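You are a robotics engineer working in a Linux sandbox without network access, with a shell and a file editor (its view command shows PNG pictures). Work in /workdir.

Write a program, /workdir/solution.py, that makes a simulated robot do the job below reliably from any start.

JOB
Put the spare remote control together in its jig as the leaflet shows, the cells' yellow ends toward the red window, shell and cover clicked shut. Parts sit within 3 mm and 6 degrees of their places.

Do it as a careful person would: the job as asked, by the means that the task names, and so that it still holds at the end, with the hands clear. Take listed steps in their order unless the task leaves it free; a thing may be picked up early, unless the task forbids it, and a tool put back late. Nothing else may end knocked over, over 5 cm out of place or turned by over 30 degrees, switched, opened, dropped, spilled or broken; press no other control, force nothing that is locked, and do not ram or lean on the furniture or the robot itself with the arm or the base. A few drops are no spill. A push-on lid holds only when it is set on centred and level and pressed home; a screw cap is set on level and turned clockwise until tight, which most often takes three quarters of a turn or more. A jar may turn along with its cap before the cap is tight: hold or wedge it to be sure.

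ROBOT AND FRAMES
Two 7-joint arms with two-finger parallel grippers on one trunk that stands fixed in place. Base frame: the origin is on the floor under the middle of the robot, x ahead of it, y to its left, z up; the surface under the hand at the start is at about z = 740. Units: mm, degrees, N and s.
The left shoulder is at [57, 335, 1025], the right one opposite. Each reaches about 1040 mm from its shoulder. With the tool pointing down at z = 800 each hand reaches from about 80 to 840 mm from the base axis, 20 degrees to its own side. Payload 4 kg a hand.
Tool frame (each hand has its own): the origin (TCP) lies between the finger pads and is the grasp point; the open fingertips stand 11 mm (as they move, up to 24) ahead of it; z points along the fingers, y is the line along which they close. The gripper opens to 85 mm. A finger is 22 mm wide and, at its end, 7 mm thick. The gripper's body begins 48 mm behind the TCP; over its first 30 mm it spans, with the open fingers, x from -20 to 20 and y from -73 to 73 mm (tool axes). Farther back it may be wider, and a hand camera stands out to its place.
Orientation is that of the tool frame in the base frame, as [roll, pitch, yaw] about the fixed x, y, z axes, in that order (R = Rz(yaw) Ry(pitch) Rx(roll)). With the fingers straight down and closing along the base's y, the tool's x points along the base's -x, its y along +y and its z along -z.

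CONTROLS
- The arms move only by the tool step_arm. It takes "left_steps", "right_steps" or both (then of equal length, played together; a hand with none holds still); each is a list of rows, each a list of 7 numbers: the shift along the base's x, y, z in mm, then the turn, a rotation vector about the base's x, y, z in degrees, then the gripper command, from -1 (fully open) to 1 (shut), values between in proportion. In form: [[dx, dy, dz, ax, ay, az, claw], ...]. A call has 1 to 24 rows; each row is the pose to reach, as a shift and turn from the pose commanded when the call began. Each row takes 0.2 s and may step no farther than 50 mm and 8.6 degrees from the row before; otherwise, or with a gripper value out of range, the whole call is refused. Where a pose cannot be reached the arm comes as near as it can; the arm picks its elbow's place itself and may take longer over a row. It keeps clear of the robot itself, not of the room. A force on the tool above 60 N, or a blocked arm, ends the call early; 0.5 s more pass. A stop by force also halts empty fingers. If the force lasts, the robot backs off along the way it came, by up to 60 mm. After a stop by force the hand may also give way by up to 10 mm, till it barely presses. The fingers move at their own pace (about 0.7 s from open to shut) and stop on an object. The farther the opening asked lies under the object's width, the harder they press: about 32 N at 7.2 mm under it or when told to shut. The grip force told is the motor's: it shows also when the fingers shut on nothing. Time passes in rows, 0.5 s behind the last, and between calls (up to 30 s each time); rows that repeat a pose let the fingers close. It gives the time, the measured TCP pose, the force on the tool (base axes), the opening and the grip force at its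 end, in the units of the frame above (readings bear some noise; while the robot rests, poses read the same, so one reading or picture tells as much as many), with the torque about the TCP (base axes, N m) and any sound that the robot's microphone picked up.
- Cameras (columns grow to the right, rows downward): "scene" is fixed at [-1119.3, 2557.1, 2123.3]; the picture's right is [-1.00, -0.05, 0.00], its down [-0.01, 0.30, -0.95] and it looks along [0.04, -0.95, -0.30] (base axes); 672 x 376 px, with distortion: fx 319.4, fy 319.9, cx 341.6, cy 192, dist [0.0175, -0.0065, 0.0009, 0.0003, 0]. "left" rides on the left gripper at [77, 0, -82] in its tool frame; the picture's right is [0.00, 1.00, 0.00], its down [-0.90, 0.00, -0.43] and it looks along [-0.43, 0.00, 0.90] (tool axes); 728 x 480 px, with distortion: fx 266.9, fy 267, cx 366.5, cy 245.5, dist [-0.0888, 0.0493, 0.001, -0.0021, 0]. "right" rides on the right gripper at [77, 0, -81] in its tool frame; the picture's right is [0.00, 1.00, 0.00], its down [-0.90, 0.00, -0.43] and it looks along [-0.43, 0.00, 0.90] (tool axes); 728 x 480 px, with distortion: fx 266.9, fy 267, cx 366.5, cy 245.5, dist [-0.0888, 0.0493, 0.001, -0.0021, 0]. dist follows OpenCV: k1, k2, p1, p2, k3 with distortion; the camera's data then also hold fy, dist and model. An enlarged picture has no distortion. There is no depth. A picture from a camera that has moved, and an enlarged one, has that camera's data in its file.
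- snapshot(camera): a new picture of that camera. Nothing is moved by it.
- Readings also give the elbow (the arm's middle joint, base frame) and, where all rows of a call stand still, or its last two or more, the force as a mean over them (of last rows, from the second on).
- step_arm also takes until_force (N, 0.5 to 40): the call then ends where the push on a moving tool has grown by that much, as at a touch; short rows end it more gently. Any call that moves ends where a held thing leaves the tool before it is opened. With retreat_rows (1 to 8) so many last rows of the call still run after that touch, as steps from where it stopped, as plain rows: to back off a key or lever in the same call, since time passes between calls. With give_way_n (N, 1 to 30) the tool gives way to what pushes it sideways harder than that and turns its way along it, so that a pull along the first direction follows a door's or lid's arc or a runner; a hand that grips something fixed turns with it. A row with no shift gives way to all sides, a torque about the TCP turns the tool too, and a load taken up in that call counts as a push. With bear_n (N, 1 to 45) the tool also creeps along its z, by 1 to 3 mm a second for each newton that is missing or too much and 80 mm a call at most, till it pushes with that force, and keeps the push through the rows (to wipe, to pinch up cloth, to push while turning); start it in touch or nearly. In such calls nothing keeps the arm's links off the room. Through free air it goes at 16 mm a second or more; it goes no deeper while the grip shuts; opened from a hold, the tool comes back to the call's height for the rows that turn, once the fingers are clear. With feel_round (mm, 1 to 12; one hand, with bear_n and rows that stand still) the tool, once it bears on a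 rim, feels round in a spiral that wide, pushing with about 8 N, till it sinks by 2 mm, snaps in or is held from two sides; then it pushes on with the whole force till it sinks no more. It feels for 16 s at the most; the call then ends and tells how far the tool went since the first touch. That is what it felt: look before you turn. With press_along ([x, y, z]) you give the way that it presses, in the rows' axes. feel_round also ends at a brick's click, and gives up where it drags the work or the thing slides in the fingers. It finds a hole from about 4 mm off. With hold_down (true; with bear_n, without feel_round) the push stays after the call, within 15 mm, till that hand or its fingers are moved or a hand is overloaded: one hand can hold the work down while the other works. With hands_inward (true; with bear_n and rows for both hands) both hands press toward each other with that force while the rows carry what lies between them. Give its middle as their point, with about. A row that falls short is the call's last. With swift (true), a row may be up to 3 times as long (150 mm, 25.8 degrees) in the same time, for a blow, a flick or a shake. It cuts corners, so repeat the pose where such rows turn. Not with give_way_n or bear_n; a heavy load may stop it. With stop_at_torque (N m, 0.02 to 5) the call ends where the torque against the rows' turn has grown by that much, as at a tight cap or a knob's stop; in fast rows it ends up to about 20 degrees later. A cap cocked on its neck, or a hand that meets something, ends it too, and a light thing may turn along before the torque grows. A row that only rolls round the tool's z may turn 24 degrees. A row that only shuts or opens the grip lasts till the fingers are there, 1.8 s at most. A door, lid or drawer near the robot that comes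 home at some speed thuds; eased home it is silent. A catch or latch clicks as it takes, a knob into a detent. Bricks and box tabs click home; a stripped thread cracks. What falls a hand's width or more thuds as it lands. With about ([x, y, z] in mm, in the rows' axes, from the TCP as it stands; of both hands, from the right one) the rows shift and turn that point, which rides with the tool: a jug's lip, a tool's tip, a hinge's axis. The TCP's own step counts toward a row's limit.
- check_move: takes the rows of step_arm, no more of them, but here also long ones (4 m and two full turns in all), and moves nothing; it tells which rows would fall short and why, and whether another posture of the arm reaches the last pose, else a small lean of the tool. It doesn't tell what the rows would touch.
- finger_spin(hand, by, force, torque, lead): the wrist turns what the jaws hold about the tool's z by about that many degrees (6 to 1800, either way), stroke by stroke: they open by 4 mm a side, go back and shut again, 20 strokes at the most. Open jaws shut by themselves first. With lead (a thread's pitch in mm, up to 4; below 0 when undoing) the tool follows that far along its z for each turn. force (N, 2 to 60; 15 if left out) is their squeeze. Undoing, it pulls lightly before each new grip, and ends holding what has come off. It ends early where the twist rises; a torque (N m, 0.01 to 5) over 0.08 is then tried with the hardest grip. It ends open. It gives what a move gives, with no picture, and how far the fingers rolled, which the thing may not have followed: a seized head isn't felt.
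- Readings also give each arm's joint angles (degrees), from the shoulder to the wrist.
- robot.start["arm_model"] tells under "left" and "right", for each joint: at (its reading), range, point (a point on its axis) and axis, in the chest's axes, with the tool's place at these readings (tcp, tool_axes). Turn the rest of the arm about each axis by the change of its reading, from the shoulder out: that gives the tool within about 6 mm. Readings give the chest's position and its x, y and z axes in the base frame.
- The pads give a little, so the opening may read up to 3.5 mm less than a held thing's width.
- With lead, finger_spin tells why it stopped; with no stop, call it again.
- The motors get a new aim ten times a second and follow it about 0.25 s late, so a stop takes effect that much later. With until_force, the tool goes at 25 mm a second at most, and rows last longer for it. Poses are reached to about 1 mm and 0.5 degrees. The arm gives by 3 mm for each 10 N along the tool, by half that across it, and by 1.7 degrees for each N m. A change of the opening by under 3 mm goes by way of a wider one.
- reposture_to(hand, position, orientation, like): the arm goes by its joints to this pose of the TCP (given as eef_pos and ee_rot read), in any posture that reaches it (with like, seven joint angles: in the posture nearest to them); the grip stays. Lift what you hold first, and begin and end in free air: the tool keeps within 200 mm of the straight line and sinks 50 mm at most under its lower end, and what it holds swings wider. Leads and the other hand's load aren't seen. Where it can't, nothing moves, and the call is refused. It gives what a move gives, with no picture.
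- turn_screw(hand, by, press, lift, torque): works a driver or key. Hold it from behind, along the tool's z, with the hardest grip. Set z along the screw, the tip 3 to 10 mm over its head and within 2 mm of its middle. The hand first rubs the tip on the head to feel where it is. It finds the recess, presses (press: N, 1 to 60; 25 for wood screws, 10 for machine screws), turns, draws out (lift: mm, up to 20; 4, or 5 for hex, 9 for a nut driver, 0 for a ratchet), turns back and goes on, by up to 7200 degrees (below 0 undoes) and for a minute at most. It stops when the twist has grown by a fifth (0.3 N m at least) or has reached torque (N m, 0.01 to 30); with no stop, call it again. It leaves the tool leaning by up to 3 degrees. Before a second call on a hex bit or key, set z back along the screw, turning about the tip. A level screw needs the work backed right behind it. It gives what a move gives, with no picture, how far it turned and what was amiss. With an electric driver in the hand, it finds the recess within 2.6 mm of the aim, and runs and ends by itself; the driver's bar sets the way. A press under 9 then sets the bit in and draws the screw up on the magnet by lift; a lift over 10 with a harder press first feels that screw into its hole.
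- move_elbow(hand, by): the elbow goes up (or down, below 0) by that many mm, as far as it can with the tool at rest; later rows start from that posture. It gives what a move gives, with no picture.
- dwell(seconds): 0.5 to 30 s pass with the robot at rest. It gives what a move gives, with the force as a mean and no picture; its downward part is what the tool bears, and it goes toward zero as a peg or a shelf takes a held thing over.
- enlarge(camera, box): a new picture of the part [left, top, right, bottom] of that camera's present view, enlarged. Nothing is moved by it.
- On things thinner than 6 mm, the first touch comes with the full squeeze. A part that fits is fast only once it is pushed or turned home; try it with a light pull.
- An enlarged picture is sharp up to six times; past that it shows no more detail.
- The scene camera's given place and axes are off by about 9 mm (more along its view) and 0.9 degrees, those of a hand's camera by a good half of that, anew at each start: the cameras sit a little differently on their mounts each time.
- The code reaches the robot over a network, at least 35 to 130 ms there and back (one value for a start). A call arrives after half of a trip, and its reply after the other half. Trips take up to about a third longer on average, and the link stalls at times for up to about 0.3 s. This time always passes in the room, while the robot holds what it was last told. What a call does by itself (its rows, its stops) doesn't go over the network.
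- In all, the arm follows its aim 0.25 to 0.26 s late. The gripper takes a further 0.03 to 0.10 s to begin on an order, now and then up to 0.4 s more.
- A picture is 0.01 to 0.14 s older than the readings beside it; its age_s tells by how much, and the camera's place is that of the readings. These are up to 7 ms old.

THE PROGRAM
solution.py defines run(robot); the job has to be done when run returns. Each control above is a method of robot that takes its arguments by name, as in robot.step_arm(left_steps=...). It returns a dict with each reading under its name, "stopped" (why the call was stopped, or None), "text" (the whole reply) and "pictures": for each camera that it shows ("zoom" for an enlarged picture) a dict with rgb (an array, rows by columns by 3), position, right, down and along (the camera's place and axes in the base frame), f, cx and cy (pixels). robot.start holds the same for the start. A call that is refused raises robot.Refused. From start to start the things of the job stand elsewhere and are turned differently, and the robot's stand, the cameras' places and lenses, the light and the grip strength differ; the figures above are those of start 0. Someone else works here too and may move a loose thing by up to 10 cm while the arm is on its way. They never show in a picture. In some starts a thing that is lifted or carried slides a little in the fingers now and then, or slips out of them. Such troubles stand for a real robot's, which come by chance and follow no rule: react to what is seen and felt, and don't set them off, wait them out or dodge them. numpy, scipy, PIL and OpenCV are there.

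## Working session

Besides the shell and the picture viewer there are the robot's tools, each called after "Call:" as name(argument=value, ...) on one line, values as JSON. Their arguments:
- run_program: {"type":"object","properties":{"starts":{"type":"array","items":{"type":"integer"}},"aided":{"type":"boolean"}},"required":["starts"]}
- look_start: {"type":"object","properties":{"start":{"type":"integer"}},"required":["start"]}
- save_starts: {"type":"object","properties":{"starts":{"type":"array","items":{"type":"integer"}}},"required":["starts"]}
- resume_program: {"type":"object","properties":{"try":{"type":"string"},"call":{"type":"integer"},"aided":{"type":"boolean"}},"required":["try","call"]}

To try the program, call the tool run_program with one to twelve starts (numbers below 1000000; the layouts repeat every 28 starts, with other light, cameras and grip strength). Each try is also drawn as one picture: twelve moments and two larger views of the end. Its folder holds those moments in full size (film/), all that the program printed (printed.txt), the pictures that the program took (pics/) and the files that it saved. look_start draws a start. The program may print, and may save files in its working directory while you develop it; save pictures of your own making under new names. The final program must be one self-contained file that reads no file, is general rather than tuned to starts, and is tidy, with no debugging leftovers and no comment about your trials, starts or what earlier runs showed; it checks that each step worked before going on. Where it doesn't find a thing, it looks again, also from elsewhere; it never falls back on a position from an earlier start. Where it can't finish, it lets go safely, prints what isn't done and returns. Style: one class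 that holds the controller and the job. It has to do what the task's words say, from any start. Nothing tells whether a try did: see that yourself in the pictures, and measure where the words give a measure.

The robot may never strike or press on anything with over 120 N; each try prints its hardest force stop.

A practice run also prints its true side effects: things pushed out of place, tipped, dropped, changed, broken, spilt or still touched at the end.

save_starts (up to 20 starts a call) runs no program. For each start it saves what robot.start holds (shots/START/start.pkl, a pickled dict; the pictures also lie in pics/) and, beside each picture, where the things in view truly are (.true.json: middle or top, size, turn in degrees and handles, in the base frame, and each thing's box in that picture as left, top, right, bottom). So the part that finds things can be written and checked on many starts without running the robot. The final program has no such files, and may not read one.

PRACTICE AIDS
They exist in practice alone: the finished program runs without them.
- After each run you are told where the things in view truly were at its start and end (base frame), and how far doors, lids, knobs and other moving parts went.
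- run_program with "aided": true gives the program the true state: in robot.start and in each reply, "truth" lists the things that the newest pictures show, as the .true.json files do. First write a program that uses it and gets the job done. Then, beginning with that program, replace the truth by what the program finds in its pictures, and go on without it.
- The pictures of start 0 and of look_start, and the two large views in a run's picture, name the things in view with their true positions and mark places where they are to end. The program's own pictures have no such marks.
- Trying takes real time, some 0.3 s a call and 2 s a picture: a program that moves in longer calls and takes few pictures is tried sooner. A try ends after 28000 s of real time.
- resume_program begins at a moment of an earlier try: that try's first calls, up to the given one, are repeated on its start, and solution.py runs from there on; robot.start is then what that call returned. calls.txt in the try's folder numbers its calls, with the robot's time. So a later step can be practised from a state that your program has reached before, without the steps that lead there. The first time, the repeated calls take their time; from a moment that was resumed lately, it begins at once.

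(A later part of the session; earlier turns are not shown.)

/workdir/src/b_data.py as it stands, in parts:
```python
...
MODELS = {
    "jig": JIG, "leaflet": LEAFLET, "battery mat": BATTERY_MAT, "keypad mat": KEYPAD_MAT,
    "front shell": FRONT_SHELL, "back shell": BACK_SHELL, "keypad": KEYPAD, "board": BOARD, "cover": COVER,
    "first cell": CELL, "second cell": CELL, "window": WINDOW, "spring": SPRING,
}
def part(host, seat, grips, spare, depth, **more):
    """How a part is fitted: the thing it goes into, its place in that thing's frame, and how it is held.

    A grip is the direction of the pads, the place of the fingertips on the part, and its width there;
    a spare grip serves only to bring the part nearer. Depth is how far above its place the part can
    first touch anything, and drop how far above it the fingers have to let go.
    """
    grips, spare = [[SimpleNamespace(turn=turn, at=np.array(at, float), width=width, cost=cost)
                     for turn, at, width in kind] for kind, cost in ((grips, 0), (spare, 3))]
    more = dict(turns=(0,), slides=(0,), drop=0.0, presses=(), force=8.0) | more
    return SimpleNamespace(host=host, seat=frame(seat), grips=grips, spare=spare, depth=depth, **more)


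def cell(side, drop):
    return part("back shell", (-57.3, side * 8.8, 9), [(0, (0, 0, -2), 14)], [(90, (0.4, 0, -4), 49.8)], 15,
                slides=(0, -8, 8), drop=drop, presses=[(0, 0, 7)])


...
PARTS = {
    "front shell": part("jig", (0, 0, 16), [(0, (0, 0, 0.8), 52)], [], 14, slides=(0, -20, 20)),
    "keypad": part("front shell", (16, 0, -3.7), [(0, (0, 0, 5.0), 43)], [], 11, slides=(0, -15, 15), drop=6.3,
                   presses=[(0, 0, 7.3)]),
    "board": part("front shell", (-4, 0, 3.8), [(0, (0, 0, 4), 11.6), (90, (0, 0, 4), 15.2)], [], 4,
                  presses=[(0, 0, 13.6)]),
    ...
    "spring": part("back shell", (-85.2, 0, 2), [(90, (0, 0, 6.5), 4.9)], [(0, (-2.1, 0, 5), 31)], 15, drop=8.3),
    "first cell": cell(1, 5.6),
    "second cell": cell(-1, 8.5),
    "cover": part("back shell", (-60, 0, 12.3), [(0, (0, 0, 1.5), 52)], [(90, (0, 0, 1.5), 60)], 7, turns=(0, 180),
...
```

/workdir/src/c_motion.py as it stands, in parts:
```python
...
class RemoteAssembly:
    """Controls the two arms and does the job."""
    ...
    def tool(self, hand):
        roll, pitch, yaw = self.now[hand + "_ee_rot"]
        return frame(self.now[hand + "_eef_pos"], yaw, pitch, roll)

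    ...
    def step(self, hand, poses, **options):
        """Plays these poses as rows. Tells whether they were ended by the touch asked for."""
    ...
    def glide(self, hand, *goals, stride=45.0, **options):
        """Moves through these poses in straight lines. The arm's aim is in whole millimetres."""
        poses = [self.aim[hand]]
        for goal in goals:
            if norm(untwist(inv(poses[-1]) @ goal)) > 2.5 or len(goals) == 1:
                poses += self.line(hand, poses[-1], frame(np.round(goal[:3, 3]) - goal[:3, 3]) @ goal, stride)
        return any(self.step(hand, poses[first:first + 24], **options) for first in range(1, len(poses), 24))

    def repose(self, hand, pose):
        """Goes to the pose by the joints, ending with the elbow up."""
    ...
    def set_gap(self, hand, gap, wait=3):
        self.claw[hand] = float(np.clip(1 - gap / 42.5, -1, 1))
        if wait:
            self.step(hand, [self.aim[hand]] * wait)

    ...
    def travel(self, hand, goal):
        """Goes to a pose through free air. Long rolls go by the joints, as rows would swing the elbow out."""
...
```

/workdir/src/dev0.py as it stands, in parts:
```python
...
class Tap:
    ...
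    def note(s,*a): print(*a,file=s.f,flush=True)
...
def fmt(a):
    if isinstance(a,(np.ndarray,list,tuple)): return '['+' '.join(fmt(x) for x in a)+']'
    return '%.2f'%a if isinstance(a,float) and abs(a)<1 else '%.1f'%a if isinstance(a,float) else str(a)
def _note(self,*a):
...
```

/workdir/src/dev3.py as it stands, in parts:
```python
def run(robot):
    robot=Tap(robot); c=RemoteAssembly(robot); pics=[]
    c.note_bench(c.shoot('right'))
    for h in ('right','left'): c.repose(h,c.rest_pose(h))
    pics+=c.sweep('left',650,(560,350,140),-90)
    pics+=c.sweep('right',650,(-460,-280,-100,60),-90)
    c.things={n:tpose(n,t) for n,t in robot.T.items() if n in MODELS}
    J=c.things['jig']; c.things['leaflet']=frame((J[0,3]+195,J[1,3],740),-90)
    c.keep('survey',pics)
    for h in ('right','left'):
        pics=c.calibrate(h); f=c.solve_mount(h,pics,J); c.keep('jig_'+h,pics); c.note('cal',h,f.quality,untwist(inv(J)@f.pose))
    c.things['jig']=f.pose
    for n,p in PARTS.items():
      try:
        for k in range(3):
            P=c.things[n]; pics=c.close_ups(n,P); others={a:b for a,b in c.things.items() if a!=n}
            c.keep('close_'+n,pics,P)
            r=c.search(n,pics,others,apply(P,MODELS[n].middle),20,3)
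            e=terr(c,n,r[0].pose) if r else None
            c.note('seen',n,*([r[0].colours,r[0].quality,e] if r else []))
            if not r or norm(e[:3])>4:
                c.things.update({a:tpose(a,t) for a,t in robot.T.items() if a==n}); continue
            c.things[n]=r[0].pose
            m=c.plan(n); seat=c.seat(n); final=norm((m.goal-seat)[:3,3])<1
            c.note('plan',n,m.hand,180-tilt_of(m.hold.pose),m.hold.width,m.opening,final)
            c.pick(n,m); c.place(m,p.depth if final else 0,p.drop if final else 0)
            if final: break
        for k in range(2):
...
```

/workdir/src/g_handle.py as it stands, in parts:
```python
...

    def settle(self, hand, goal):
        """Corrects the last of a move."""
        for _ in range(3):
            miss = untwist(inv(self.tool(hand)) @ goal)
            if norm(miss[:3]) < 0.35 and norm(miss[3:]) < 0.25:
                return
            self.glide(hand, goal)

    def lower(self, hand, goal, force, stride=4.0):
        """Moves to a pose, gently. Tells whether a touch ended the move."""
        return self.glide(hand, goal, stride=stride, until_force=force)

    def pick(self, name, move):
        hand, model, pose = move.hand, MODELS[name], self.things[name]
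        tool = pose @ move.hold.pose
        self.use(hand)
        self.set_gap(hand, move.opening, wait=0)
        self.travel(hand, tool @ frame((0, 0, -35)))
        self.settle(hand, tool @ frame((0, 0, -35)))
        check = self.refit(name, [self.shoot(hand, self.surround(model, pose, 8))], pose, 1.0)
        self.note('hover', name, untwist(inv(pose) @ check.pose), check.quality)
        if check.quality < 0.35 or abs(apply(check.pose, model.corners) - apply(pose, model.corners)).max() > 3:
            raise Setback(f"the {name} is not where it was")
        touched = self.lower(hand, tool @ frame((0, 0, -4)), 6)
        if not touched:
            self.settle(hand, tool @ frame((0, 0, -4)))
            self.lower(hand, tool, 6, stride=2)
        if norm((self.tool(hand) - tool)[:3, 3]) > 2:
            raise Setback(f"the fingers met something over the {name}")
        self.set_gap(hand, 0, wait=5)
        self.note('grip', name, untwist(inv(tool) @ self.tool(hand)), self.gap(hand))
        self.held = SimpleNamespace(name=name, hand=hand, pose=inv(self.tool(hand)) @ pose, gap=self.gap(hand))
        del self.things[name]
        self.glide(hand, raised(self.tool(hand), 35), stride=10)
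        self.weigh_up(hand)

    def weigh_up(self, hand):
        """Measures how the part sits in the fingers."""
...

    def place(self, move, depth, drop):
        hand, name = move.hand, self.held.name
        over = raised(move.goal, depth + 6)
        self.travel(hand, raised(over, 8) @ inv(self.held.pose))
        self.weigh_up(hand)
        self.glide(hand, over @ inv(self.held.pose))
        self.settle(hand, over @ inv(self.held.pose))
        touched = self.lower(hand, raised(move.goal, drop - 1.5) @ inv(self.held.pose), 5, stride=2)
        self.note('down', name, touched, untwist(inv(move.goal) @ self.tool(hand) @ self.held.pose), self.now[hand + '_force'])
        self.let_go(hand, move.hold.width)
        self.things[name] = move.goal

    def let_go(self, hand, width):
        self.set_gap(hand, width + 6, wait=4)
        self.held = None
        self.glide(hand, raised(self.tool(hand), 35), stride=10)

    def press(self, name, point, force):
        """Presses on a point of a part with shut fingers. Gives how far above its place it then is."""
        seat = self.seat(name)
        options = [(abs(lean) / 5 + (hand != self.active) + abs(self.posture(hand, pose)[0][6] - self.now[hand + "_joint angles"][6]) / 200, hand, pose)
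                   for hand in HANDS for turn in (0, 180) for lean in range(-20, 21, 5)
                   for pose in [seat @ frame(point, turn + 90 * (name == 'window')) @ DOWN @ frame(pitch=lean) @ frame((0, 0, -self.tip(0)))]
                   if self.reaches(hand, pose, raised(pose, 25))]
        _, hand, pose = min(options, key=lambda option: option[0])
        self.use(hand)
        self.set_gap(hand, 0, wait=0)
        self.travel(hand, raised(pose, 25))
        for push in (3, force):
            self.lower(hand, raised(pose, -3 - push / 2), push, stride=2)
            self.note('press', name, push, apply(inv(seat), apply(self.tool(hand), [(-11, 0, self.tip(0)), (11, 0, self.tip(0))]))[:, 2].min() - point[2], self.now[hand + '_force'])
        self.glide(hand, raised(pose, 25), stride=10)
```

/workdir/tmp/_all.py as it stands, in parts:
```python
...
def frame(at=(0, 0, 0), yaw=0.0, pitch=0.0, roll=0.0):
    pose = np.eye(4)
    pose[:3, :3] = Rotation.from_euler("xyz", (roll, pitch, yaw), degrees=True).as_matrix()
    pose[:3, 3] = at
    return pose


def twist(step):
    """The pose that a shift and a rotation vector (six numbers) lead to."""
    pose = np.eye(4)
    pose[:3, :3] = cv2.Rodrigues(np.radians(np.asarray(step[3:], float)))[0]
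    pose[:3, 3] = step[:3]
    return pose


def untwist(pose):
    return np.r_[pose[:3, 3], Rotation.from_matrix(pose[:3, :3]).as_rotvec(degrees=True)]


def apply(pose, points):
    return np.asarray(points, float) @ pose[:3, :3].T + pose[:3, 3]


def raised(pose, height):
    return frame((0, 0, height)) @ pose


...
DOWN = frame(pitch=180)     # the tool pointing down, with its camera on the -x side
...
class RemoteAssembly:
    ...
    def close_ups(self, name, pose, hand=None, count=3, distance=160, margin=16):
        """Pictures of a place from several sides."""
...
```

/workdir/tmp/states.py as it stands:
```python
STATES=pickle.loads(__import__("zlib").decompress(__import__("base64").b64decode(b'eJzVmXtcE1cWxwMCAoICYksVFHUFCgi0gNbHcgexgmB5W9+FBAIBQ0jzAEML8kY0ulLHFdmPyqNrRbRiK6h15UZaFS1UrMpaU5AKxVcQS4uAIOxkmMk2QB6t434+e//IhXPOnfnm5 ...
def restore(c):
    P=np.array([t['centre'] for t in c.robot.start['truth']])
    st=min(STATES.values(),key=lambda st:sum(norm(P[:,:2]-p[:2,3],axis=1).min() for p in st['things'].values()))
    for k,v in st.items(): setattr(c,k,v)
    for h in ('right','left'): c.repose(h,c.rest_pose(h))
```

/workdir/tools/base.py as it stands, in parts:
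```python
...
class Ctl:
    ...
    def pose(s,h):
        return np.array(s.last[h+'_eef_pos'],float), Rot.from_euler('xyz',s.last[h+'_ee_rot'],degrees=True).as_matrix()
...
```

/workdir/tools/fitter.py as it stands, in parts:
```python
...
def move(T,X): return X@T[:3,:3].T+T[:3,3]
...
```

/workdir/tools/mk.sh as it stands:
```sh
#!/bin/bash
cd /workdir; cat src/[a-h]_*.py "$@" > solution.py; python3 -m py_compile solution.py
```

Call:
run_program(starts=[1,9,13], aided=true)

```text
start 1: the program ran to its end; ended at 229 s after 104 calls; force stops 0; side effects: none; picture: runs/017_start1/film.png
truly, at the start (base frame, mm): front shell middle [540.0, 330.0, 757.0], turned -90.0 degrees; rubber keypad middle [620.0, 314.0, 757.0], turned -90.0 degrees; green circuit board middle [760.0, 391.0, 751.0], turned -60.0 degrees; red window middle [545.0, -265.0, 755.0], turned -90.0 degrees; spring contact middle [503.0, -132.0, 752.0], turned -109.0 degrees; back shell middle [741.0, -305.0, 755.0], turned 65.0 degrees; battery cell middle [437.0, -21.0, 747.0], turned 104.0 degrees; battery cell middle [714.0, -51.0, 747.0], turned 17.0 degrees; battery cover middle [569.0, -119.0, 749.0], turned 83.0 degrees; remote jig middle [580.0, 50.0, 755.0], turned -90.0 degrees; battery mat middle [620.0, -230.0, 753.0], turned -90.0 degrees; keypad mat middle [620.0, 330.0, 746.0], turned -90.0 degrees
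truly, at the end (base frame, mm): front shell middle [540.0, 330.0, 757.0], turned -90.0 degrees; rubber keypad middle [620.0, 314.0, 757.0], turned -90.0 degrees; green circuit board middle [760.0, 391.0, 751.0], turned -60.0 degrees; red window middle [545.0, -265.0, 755.0], turned -90.0 degrees; spring contact middle [503.0, -132.0, 752.0], turned -109.0 degrees; back shell middle [741.0, -305.0, 755.0], turned 65.0 degrees; battery cell middle [437.0, -21.0, 747.0], turned 104.0 degrees; battery cell middle [714.0, -51.0, 747.0], turned 17.0 degrees; battery cover middle [569.0, -119.0, 749.0], turned 83.0 degrees; keypad mat middle [620.0, 330.0, 746.0], turned -90.0 degrees; remote jig middle [580.0, 50.0, 755.0], turned -90.0 degrees; remote leaflet middle [869.0, 35.0, 873.0], turned -91.0 degrees; battery mat middle [620.0, -230.0, 753.0], turned -90.0 degrees
1 2 [53.2 [-1.2 0.17 0.11] [42.7 4.4] 1.3 42.7 [0.13 -1.1 0.38 0.26 -0.07 0.13]]
3 2 [53.6 [-0.17 -0.16 -0.43] [42.9 6.2] -0.43 42.9 [0.00 -0.32 0.11 0.13 0.07 0.00]]
3 4 [53.6 [-0.21 0.09 0.30] [42.9 13.6] 0.30 42.9 [-0.28 -0.20 0.09 -0.13 0.02 0.03]]
4 2 [53.3 [-0.59 -0.48 0.01] [42.7 4.3] 0.21 42.7 [0.06 -0.47 0.63 0.15 0.11 0.03]]
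4.8 2 [52.6 [0.44 -0.29 -0.15] [40.8 1.1] 0.65 40.8 [-0.00 0.00 0.00 -0.00 -0.00 -0.00]]
4 4 [52.8 [-0.26 -0.89 0.18] [43.0 11.9] 0.68 43.0 [0.08 -0.16 0.47 0.16 0.00 0.00]]
1 8 [53.4 [-0.14 -0.55 0.26] [42.6 26.1] 0.96 42.6 [0.15 0.63 0.59 -0.16 -0.07 -0.01]]
3 8 [52.8 [-0.81 -1.6 -0.24] [43.0 26.9] 0.26 43.0 [0.90 -0.68 0.39 0.49 0.05 -0.05]]

start 9: the program ran to its end; ended at 41 s after 13 calls; force stops 0; side effects: none; picture: runs/017_start9/film.png
truly, at the start (base frame, mm): front shell middle [528.0, 259.0, 757.0], turned -89.0 degrees; rubber keypad middle [609.0, 245.0, 757.0], turned -89.0 degrees; green circuit board middle [688.0, 262.0, 760.0], turned -89.0 degrees; red window middle [557.0, -329.0, 755.0], turned -87.0 degrees; spring contact middle [702.0, -82.0, 747.0], turned 8.0 degrees; back shell middle [783.0, -297.0, 754.0], turned 180.0 degrees; battery cell middle [645.0, -251.0, 752.0], turned 178.0 degrees; battery cell middle [680.0, 22.0, 747.0], turned -172.0 degrees; battery cover middle [634.0, -400.0, 750.0], turned -92.0 degrees; battery mat middle [630.0, -289.0, 753.0], turned -87.0 degrees; keypad mat middle [608.0, 261.0, 746.0], turned -89.0 degrees; remote jig middle [580.0, 0.0, 755.0], turned -90.0 degrees
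truly, at the end (base frame, mm): front shell middle [528.0, 259.0, 757.0], turned -89.0 degrees; rubber keypad middle [611.0, 246.0, 757.0], turned -90.0 degrees; green circuit board middle [688.0, 262.0, 760.0], turned -89.0 degrees; red window middle [557.0, -329.0, 755.0], turned -87.0 degrees; spring contact middle [702.0, -82.0, 747.0], turned 8.0 degrees; back shell middle [783.0, -297.0, 754.0], turned 180.0 degrees; battery cell middle [645.0, -251.0, 752.0], turned 178.0 degrees; battery cell middle [680.0, 22.0, 747.0], turned -172.0 degrees; battery cover middle [634.0, -400.0, 750.0], turned -92.0 degrees; keypad mat middle [608.0, 261.0, 746.0], turned -89.0 degrees; remote jig middle [580.0, 0.0, 755.0], turned -90.0 degrees; remote leaflet middle [875.0, 0.0, 873.0], turned -90.0 degrees; battery mat middle [630.0, -289.0, 753.0], turned -87.0 degrees
1 2 [53.3 [-0.29 -0.29 0.39] [42.9 4.0] 0.59] stopped in row 4 (left hand): the held thing left the tool; the comman

start 13: the program ran to its end; ended at 234 s after 104 calls; force stops 0; side effects: none; picture: runs/017_start13/film.png
truly, at the start (base frame, mm): front shell middle [540.0, 230.0, 757.0], turned -90.0 degrees; rubber keypad middle [620.0, 214.0, 757.0], turned -90.0 degrees; green circuit board middle [762.0, 282.0, 751.0], turned 122.0 degrees; red window middle [545.0, -350.0, 755.0], turned -90.0 degrees; spring contact middle [476.0, -52.0, 747.0], turned 23.0 degrees; back shell middle [699.0, -315.0, 759.0], turned -90.0 degrees; battery cell middle [414.0, -362.0, 747.0], turned 146.0 degrees; battery cell middle [715.0, 17.0, 747.0], turned 14.0 degrees; battery cover middle [630.0, -290.0, 749.0], turned -85.0 degrees; keypad mat middle [620.0, 230.0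, 746.0], turned -90.0 degrees; battery mat middle [619.0, -315.0, 753.0], turned -90.0 degrees; remote jig middle [580.0, -50.0, 755.0], turned -90.0 degrees
truly, at the end (base frame, mm): front shell middle [540.0, 230.0, 757.0], turned -90.0 degrees; rubber keypad middle [618.0, 215.0, 757.0], turned -90.0 degrees; green circuit board middle [762.0, 282.0, 751.0], turned 122.0 degrees; red window middle [545.0, -350.0, 755.0], turned -90.0 degrees; spring contact middle [476.0, -52.0, 747.0], turned 23.0 degrees; back shell middle [699.0, -315.0, 759.0], turned -90.0 degrees; battery cell middle [414.0, -362.0, 747.0], turned 146.0 degrees; battery cell middle [715.0, 17.0, 747.0], turned 14.0 degrees; battery cover middle [630.0, -290.0, 749.0], turned -85.0 degrees; keypad mat middle [620.0, 230.0, 746.0], turned -90.0 degrees; remote jig middle [580.0, -50.0, 755.0], turned -90.0 degrees; battery mat middle [619.0, -315.0, 753.0], turned -90.0 degrees; remote leaflet middle [877.0, -44.0, 873.0], turned -90.0 degrees
1 2 [53.3 [-0.41 -0.19 0.56] [43.1 5.3] 0.76 43.1 [0.40 -0.05 0.28 0.02 -0.10 0.14]]
3 2 [53.4 [0.29 -0.00 -0.37] [43.2 4.6] -0.67 43.2 [0.35 0.33 -0.04 -0.19 0.01 0.04]]
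3 4 [53.7 [-1.3 -0.06 0.06] [42.9 15.9] 0.16 42.9 [0.13 -0.88 0.04 0.08 0.06 0.19]]
4 2 [53.3 [0.25 -0.09 -1.1] [42.9 6.2] -0.75 42.9 [0.35 0.55 -0.22 -0.12 0.02 -0.03]]
4.8 2 [53.8 [0.41 0.42 -0.28] [40.8 0.80] 1.2 40.8 [0.00 0.00 0.00 -0.00 -0.00 0.00]]
4 4 [53.7 [-0.54 -0.21 -0.43] [42.8 15.8] -0.23 42.8 [0.29 -0.24 -0.33 -0.06 0.02 0.05]]
1 8 [53.2 [-0.64 0.38 -0.45] [42.9 30.4] -0.05 42.9 [0.25 -0.32 0.13 -0.28 -0.03 0.07]]
3 8 [53.7 [-0.79 -0.44 -0.25] [42.8 34.3] 0.05 42.8 [-0.03 -0.41 0.38 0.10 0.03 0.07]]
```

```bash
cd /workdir && cat > src/dev2.py <<'E'
def run(robot):
    c=RemoteAssembly(robot); h='left'; f=open('out.txt','w')
    def series(name,goals,**k):
        out=[]
        for g in goals:
            c.glide(h,g,**k); T=c.tool(h); A=c.aim[h]; out.append(np.r_[(T-A)[:3,3],untwist(T@inv(A))[3:]])
        print(name,k,file=f)
        for j in range(6):
            a=np.array(out)[:,j]
            if np.ptp(a)>0.25 or j<2: print('  ','xyzabc'[j],' '.join('%4.1f'%v for v in a),file=f)
    for P in (frame((620,314,900),-90)@DOWN,frame((583,-30,880),90.3)@DOWN):
        c.repose(h,P)
        series('hold',[P]*8)
        series('updown',[raised(P,-20),P]*6)
        series('updown',[raised(P,-20),P]*6,stride=4,until_force=5)
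        series('down1',[raised(P,-i) for i in range(16)])
        series('y1',[frame((0,i,-15))@P for i in range(12)])
        series('x1',[frame((i,11,-15))@P for i in range(12)])
E
tools/mk.sh src/dev0.py src/dev2.py
```

```text
(no output)
```

Call:
run_program(starts=[1], aided=true)

```text
start 1: the program ran to its end; ended at 156 s after 146 calls; force stops 0; side effects: none; picture: runs/018_start1/film.png
truly, at the start (base frame, mm): front shell middle [540.0, 330.0, 757.0], turned -90.0 degrees; rubber keypad middle [620.0, 314.0, 757.0], turned -90.0 degrees; green circuit board middle [760.0, 391.0, 751.0], turned -60.0 degrees; red window middle [545.0, -265.0, 755.0], turned -90.0 degrees; spring contact middle [503.0, -132.0, 752.0], turned -109.0 degrees; back shell middle [741.0, -305.0, 755.0], turned 65.0 degrees; battery cell middle [437.0, -21.0, 747.0], turned 104.0 degrees; battery cell middle [714.0, -51.0, 747.0], turned 17.0 degrees; battery cover middle [569.0, -119.0, 749.0], turned 83.0 degrees; remote jig middle [580.0, 50.0, 755.0], turned -90.0 degrees; battery mat middle [620.0, -230.0, 753.0], turned -90.0 degrees; keypad mat middle [620.0, 330.0, 746.0], turned -90.0 degrees
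truly, at the end (base frame, mm): front shell middle [540.0, 330.0, 757.0], turned -90.0 degrees; rubber keypad middle [620.0, 314.0, 757.0], turned -90.0 degrees; green circuit board middle [760.0, 391.0, 751.0], turned -60.0 degrees; red window middle [545.0, -265.0, 755.0], turned -90.0 degrees; spring contact middle [503.0, -132.0, 752.0], turned -109.0 degrees; back shell middle [741.0, -305.0, 755.0], turned 65.0 degrees; battery cell middle [437.0, -21.0, 747.0], turned 104.0 degrees; battery cell middle [714.0, -51.0, 747.0], turned 17.0 degrees; battery cover middle [569.0, -119.0, 749.0], turned 83.0 degrees; remote jig middle [580.0, 50.0, 755.0], turned -90.0 degrees; battery mat middle [620.0, -230.0, 753.0], turned -90.0 degrees; remote leaflet middle [869.0, 35.0, 873.0], turned -91.0 degrees; keypad mat middle [620.0, 330.0, 746.0], turned -90.0 degrees
```

```bash
cd /workdir && cat runs/018_start1/out.txt
```

```text
hold {}
   x  0.1  0.1  0.1  0.1  0.1  0.1  0.1  0.1
   y  0.0  0.0  0.0  0.0  0.0  0.0  0.0  0.0
updown {}
   x -0.8 -0.6 -1.1 -0.3 -0.1 -1.3 -1.4 -0.8  0.4  0.1  0.3 -0.3
   y  0.0 -0.3 -0.3  0.0 -0.2  1.1 -0.6  0.5  0.8 -0.2 -0.3 -0.2
   z -0.1 -0.5  0.8  0.2  0.4  0.7  1.8  0.7  1.7  1.8  1.9  1.6
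updown {'stride': 4, 'until_force': 5}
   x -0.1  0.3  0.0  0.1 -0.8  0.4 -0.2  0.9  0.3 -0.3 -0.3  0.0
   y -0.1 -0.2 -0.1 -0.2  0.2  0.4  0.2  0.0 -0.4 -0.2  0.1  0.2
   z  0.1  0.5  0.1  0.5 -0.4  1.1 -0.5  0.3  0.3  0.7  0.2  0.0
down1 {}
   x -0.3 -0.2 -0.7 -0.5 -0.5 -0.8 -0.8 -0.6 -0.6 -0.5  0.4  0.3  0.4 -0.4 -0.2 -0.4
   y  0.1  0.2  0.2  0.2  0.2  0.0  0.0  0.0  0.1 -0.1  0.1  0.1  0.1  0.2  0.0  0.0
   z -0.5 -0.7 -0.7 -0.9  0.1  0.2  1.2  0.4  0.0  0.0 -0.2  0.8  0.7 -0.5 -0.4 -0.4
y1 {}
   x -0.4 -0.3 -0.3 -0.4  0.4  0.3  0.3  0.2  0.2  0.0  0.0 -0.2
   y  0.0  0.2  0.3  0.5  0.3  0.4 -0.4 -0.7 -0.5 -0.4 -0.4  0.6
   z -0.4 -0.3 -0.3 -0.3 -0.4 -0.6 -0.5 -0.5 -0.3 -0.2 -0.5  0.6
x1 {}
   x -0.2  0.0  0.2  0.1  0.4  0.0  0.2  0.0 -0.1  0.0  0.0  0.0
   y  0.5  0.6 -0.5 -0.3 -0.2 -0.1  0.0  0.1  0.3  0.5  0.6  0.4
   z  0.7  0.6  0.6 -0.1 -0.4 -0.3 -0.3 -0.8  0.5  0.1  0.1 -0.2
hold {}
   x -0.1 -0.1 -0.1 -0.1 -0.1 -0.1 -0.1 -0.1
   y -0.1 -0.1 -0.1 -0.1 -0.1 -0.1 -0.1 -0.1
updown {}
   x  0.8 -0.5  0.3  0.3 -0.5 -0.5 -0.4  1.0  0.9  0.0  0.3  0.3
   y -0.5 -0.8 -0.1 -0.5 -2.2  0.3  0.0  0.2  0.5  0.2 -2.1 -0.6
   z  0.2 -1.1  0.3 -0.4 -1.4 -1.2 -0.1 -1.0  0.6 -0.5  0.9  0.9
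updown {'stride': 4, 'until_force': 5}
   x  0.1 -0.1  0.5  0.0 -0.6 -1.1 -0.6 -0.2  0.4  0.1 -0.6  0.1
   y -0.9  0.4 -0.4 -0.8 -0.4  0.0 -0.6  0.1  0.2  0.3 -0.4 -0.2
   z -0.2 -0.3 -0.7  0.9 -0.2  1.0 -0.9 -0.2 -0.8  0.1  0.1 -0.2
down1 {}
   x  0.0  0.1 -0.1 -0.1  0.0  0.0 -0.1 -0.2 -0.3 -0.2 -0.2 -0.3 -0.2 -0.5 -0.2  0.4
   y -0.3 -0.3 -0.4 -0.4 -0.4 -0.3 -0.3 -0.3 -0.4 -0.1 -0.1 -0.1 -0.1  0.0  0.2  0.3
   z -0.4 -0.7 -0.5  0.5  0.4  0.1 -0.3  0.1 -0.2 -0.4  0.6  0.6  0.5  0.4  0.4  0.1
y1 {}
   x  0.3  0.4  0.0 -0.2 -0.1 -0.3 -0.5  0.4  0.5  0.5  0.1  0.0
   y  0.2  0.3  0.4 -0.5 -0.3 -0.1 -0.2  0.2  0.3 -0.8 -0.4 -0.2
   z  0.4  0.4  0.4  0.2  0.2  0.1  0.2  0.7  0.2  0.3  0.0 -0.1
x1 {}
   x  0.0  0.0  0.1  0.0  0.2  0.2  0.2  0.1  0.2  0.0  0.2  0.4
   y -0.3 -0.2 -0.1  0.0  0.1  0.2  0.3  0.5  0.8  0.7 -0.2  0.0
   z -0.1 -0.1 -0.2 -0.2 -0.1 -0.2 -0.3 -0.6  0.5  0.2  0.0  0.0
```

```bash
cd /workdir && python3 - <<'E'
s=open('src/g_handle.py').read()
a=s.index("    def settle"); b=s.index("    def lower")
s=s[:a]+'''    def settle(self, hand, goal, point=None):
        """Lets the arm come to rest at a pose. A slight turn brings a point of the tool closer still."""
        self.step(hand, [goal] * 3)
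        for _ in range(0 if point is None else 3):
            lever = self.tool(hand)[:3, :3] @ point
            miss = (apply(goal, point) - apply(self.tool(hand), point)) * (1, 1, 0)
            if abs(miss).max() < 0.25:
                break
            turn = np.degrees(np.cross(lever, miss)) / (lever @ lever) + untwist(self.aim[hand] @ inv(goal))[3:]
            trimmed = twist(np.r_[0, 0, 0, np.clip(turn, -1.5, 1.5)]) @ goal
            trimmed[:3, 3] = goal[:3, 3]
            self.step(hand, [trimmed] * 2)

'''+s[b:]
s=s.replace('''        touched = self.lower(hand, tool @ frame((0, 0, -4)), 6)
        if not touched:
            self.settle(hand, tool @ frame((0, 0, -4)))
            self.lower(hand, tool, 6, stride=2)
''','''        if not self.lower(hand, tool, 6):
            self.settle(hand, tool)
''').replace("        self.settle(hand, tool @ frame((0, 0, -35)))\n","")
s=s.replace("self.set_gap(hand, 0, wait=5)","self.set_gap(hand, move.hold.width - PARTS[name].squeeze, wait=5)")
s=s.replace("self.glide(hand, raised(self.tool(hand), 35), stride=10)","self.glide(hand, raised(self.aim[hand], 35), stride=10)")
a=s.index("    def place"); b=s.index("    def let_go")
s=s[:a]+'''    def place(self, move, depth, drop):
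        hand, name = move.hand, self.held.name
        self.travel(hand, raised(move.goal, depth + 12) @ inv(self.held.pose))
        self.weigh_up(hand)
        foot = apply(self.held.pose, (0, 0, MODELS[name].low[2])) if name in ('window', 'spring', 'first cell', 'second cell', 'keypad') else None
        def at(height, x=0, y=0):
            return raised(move.goal @ frame((x, y, 0)), height) @ inv(self.held.pose)
        def off():
            return untwist(inv(move.goal) @ self.tool(hand) @ self.held.pose)
        for x, y in ((0, 0), (1, 0), (-1, 0), (0, 1), (0, -1), (2, 0), (-2, 0)):
            x += 1.5 * (name == 'spring')
            self.glide(hand, at(depth + 2, x, y), stride=5)
            self.settle(hand, at(depth + 2, x, y), foot if name != 'keypad' else None)
            before = off()
            touched = self.lower(hand, raised(self.aim[hand], (drop or -2) - depth - 2), 4, stride=1.5)
            self.note('down', name, (x, y), before[:3], touched, off(), self.now[hand + '_force'])
            if off()[2] < drop + 2.5:
                break
        if name == 'spring':
            self.lower(hand, at(max(drop, off()[2] + 0.3), -1), 3, stride=0.5)
            self.note('aside', off(), self.now[hand + '_force'])
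        elif drop:
            self.settle(hand, at(max(drop, off()[2] + 0.3), x, y), foot)
            self.note('trim', off(), self.now[hand + '_force'])
        self.let_go(hand, move.hold.width)
        self.things[name] = move.goal

'''+s[b:]
s=s.replace("for push in (3, force):","for push in (3, force) if force > 10 else (force,):")
open('src/g_handle.py','w').write(s)
s=open('src/b_data.py').read()
s=s.replace("drop=0.0, presses","squeeze=10.0, drop=0.0, presses")
s=s.replace('[(0, (0, 0, 5.0), 43)], [], 11, slides=(0, -15, 15), drop=6.3,','[(0, (0, 0, 3), 43)], [], 11, slides=(0, -15, 15), drop=8.3, squeeze=5.0,')
s=s.replace('(0, 0, -2), 14)], [(90, (0.4, 0, -4), 49.8)], 15,','(0, 0, -2.5), 14)], [(90, (0.4, 0, -4), 49.8)], 17.5,').replace("cell(1, 5.6)","cell(1, 6.3)").replace("cell(-1, 8.5)","cell(-1, 9)")
s=s.replace('"jig", (0, 0, 16)','"jig", (0, 0, 16.4)')
open('src/b_data.py','w').write(s)
s=open('src/dev0.py').read()
s=s.replace("isinstance(a,float) and abs(a)<1 else '%.1f'%a if isinstance(a,float)","isinstance(a,np.float32) else '%.1f'%a if isinstance(a,float)")
open('src/dev0.py','w').write(s)
s=open('src/dev3.py').read()
a=s.index("    c.note_bench"); b=s.index("    for n,p in PARTS")
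s=s[:a]+"    restore(c)\n"+s[b:]
s=s.replace("c.note('seen',n,*([r[0].colours,r[0].quality,e] if r else []))","c.note('seen',n,*([r[0].colours,r[0].quality,e] if r else []))").replace("c.close_ups(n,P)","c.close_ups(n,P,count=2)")
open('src/dev4.py','w').write(s)
E
tools/mk.sh src/dev0.py tmp/states.py src/dev4.py
```

```text
(no output)
```

Call:
run_program(starts=[1,9,13,24], aided=true)

```text
start 1: the program ran to its end; ended at 710 s after 351 calls; force stops 0; side effects: none; picture: runs/019_start1/film.png
truly, at the start (base frame, mm): front shell middle [540.0, 330.0, 757.0], turned -90.0 degrees; rubber keypad middle [620.0, 314.0, 757.0], turned -90.0 degrees; green circuit board middle [760.0, 391.0, 751.0], turned -60.0 degrees; red window middle [545.0, -265.0, 755.0], turned -90.0 degrees; spring contact middle [503.0, -132.0, 752.0], turned -109.0 degrees; back shell middle [741.0, -305.0, 755.0], turned 65.0 degrees; battery cell middle [437.0, -21.0, 747.0], turned 104.0 degrees; battery cell middle [714.0, -51.0, 747.0], turned 17.0 degrees; battery cover middle [569.0, -119.0, 749.0], turned 83.0 degrees; remote jig middle [580.0, 50.0, 755.0], turned -90.0 degrees; battery mat middle [620.0, -230.0, 753.0], turned -90.0 degrees; keypad mat middle [620.0, 330.0, 746.0], turned -90.0 degrees
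truly, at the end (base frame, mm): front shell middle [580.0, 49.0, 760.0], turned -90.0 degrees; rubber keypad middle [581.0, 34.0, 757.0], turned -90.0 degrees; green circuit board middle [581.0, 54.0, 767.0], turned -90.0 degrees; red window middle [581.0, -35.0, 769.0], turned 90.0 degrees; spring contact middle [580.0, 134.0, 772.0], turned -90.0 degrees; back shell middle [580.0, 49.0, 773.0], turned -90.0 degrees; battery cell middle [589.0, 106.0, 773.0], turned -90.0 degrees; battery cell middle [572.0, 106.0, 773.0], turned -90.0 degrees; battery cover middle [580.0, 109.0, 779.0], turned 89.0 degrees; remote jig middle [580.0, 50.0, 755.0], turned -90.0 degrees; keypad mat middle [620.0, 330.0, 746.0], turned -90.0 degrees; remote leaflet middle [869.0, 35.0, 873.0], turned -91.0 degrees; battery mat middle [620.0, -230.0, 753.0], turned -90.0 degrees
709.8

start 9: the program ran to its end; ended at 228 s after 121 calls; force stops 0; side effects: none; picture: runs/019_start9/film.png
truly, at the start (base frame, mm): front shell middle [528.0, 259.0, 757.0], turned -89.0 degrees; rubber keypad middle [609.0, 245.0, 757.0], turned -89.0 degrees; green circuit board middle [688.0, 262.0, 760.0], turned -89.0 degrees; red window middle [557.0, -329.0, 755.0], turned -87.0 degrees; spring contact middle [702.0, -82.0, 747.0], turned 8.0 degrees; back shell middle [783.0, -297.0, 754.0], turned 180.0 degrees; battery cell middle [645.0, -251.0, 752.0], turned 178.0 degrees; battery cell middle [680.0, 22.0, 747.0], turned -172.0 degrees; battery cover middle [634.0, -400.0, 750.0], turned -92.0 degrees; battery mat middle [630.0, -289.0, 753.0], turned -87.0 degrees; keypad mat middle [608.0, 261.0, 746.0], turned -89.0 degrees; remote jig middle [580.0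, 0.0, 755.0], turned -90.0 degrees
truly, at the end (base frame, mm): front shell middle [580.0, -1.0, 760.0], turned -90.0 degrees; rubber keypad middle [580.0, -16.0, 757.0], turned -90.0 degrees; green circuit board middle [579.0, 3.0, 767.0], turned -90.0 degrees; red window middle [572.0, -191.0, 747.0], turned -105.0 degrees; spring contact middle [702.0, -82.0, 747.0], turned 8.0 degrees; back shell middle [783.0, -297.0, 754.0], turned 180.0 degrees; battery cell middle [645.0, -251.0, 752.0], turned 178.0 degrees; battery cell middle [680.0, 22.0, 747.0], turned -172.0 degrees; battery cover middle [634.0, -400.0, 750.0], turned -92.0 degrees; remote jig middle [580.0, 0.0, 755.0], turned -90.0 degrees; battery mat middle [630.0, -289.0, 753.0], turned -87.0 degrees; remote leaflet middle [875.0, 0.0, 873.0], turned -90.0 degrees; keypad mat middle [608.0, 261.0, 746.0], turned -89.0 degrees
window FAILED stopped in row 1 (right hand): the held thing left the tool; the commanded pose is now the measured one
227.7

start 13: the program ran to its end; ended at 708 s after 347 calls; force stops 0; side effects: none; picture: runs/019_start13/film.png
truly, at the start (base frame, mm): front shell middle [540.0, 230.0, 757.0], turned -90.0 degrees; rubber keypad middle [620.0, 214.0, 757.0], turned -90.0 degrees; green circuit board middle [762.0, 282.0, 751.0], turned 122.0 degrees; red window middle [545.0, -350.0, 755.0], turned -90.0 degrees; spring contact middle [476.0, -52.0, 747.0], turned 23.0 degrees; back shell middle [699.0, -315.0, 759.0], turned -90.0 degrees; battery cell middle [414.0, -362.0, 747.0], turned 146.0 degrees; battery cell middle [715.0, 17.0, 747.0], turned 14.0 degrees; battery cover middle [630.0, -290.0, 749.0], turned -85.0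 degrees; keypad mat middle [620.0, 230.0, 746.0], turned -90.0 degrees; battery mat middle [619.0, -315.0, 753.0], turned -90.0 degrees; remote jig middle [580.0, -50.0, 755.0], turned -90.0 degrees
truly, at the end (base frame, mm): front shell middle [580.0, -50.0, 760.0], turned -90.0 degrees; rubber keypad middle [580.0, -65.0, 757.0], turned -90.0 degrees; green circuit board middle [579.0, -45.0, 767.0], turned -90.0 degrees; red window middle [581.0, -134.0, 769.0], turned -89.0 degrees; spring contact middle [580.0, 35.0, 772.0], turned -89.0 degrees; back shell middle [580.0, -50.0, 773.0], turned -90.0 degrees; battery cell middle [589.0, 7.0, 773.0], turned -90.0 degrees; battery cell middle [571.0, 7.0, 773.0], turned -90.0 degrees; battery cover middle [580.0, 10.0, 779.0], turned -91.0 degrees; remote jig middle [580.0, -50.0, 755.0], turned -90.0 degrees; keypad mat middle [620.0, 230.0, 746.0], turned -90.0 degrees; remote leaflet middle [877.0, -44.0, 873.0], turned -90.0 degrees; battery mat middle [619.0, -315.0, 753.0], turned -90.0 degrees
707.6

start 24: the program ran to its end; ended at 723 s after 384 calls; force stops 0; side effects: none; picture: runs/019_start24/film.png
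truly, at the start (base frame, mm): front shell middle [520.0, 314.0, 757.0], turned -89.0 degrees; rubber keypad middle [600.0, 300.0, 757.0], turned -89.0 degrees; green circuit board middle [659.0, 405.0, 752.0], turned -3.0 degrees; red window middle [525.0, -279.0, 755.0], turned -89.0 degrees; spring contact middle [645.0, -103.0, 747.0], turned -89.0 degrees; back shell middle [645.0, -213.0, 758.0], turned -175.0 degrees; battery cell middle [687.0, -48.0, 747.0], turned 143.0 degrees; battery cell middle [646.0, -404.0, 747.0], turned 140.0 degrees; battery cover middle [458.0, -207.0, 747.0], turned -177.0 degrees; keypad mat middle [600.0, 316.0, 746.0], turned -89.0 degrees; remote jig middle [580.0, 50.0, 755.0], turned -90.0 degrees; battery mat middle [600.0, -243.0, 753.0], turned -89.0 degrees
truly, at the end (base frame, mm): front shell middle [580.0, 50.0, 760.0], turned -90.0 degrees; rubber keypad middle [581.0, 34.0, 757.0], turned -90.0 degrees; green circuit board middle [581.0, 57.0, 769.0], turned -90.0 degrees; red window middle [581.0, -35.0, 769.0], turned 90.0 degrees; spring contact middle [580.0, 135.0, 774.0], turned -90.0 degrees; back shell middle [580.0, 50.0, 775.0], turned -90.0 degrees; battery cell middle [589.0, 106.0, 774.0], turned -90.0 degrees; battery cell middle [571.0, 106.0, 775.0], turned -90.0 degrees; battery cover middle [580.0, 110.0, 781.0], turned -90.0 degrees; remote jig middle [580.0, 50.0, 755.0], turned -90.0 degrees; keypad mat middle [600.0, 316.0, 746.0], turned -89.0 degrees; remote leaflet middle [863.0, 77.0, 873.0], turned -91.0 degrees; battery mat middle [600.0, -243.0, 753.0], turned -89.0 degrees
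723.3
```

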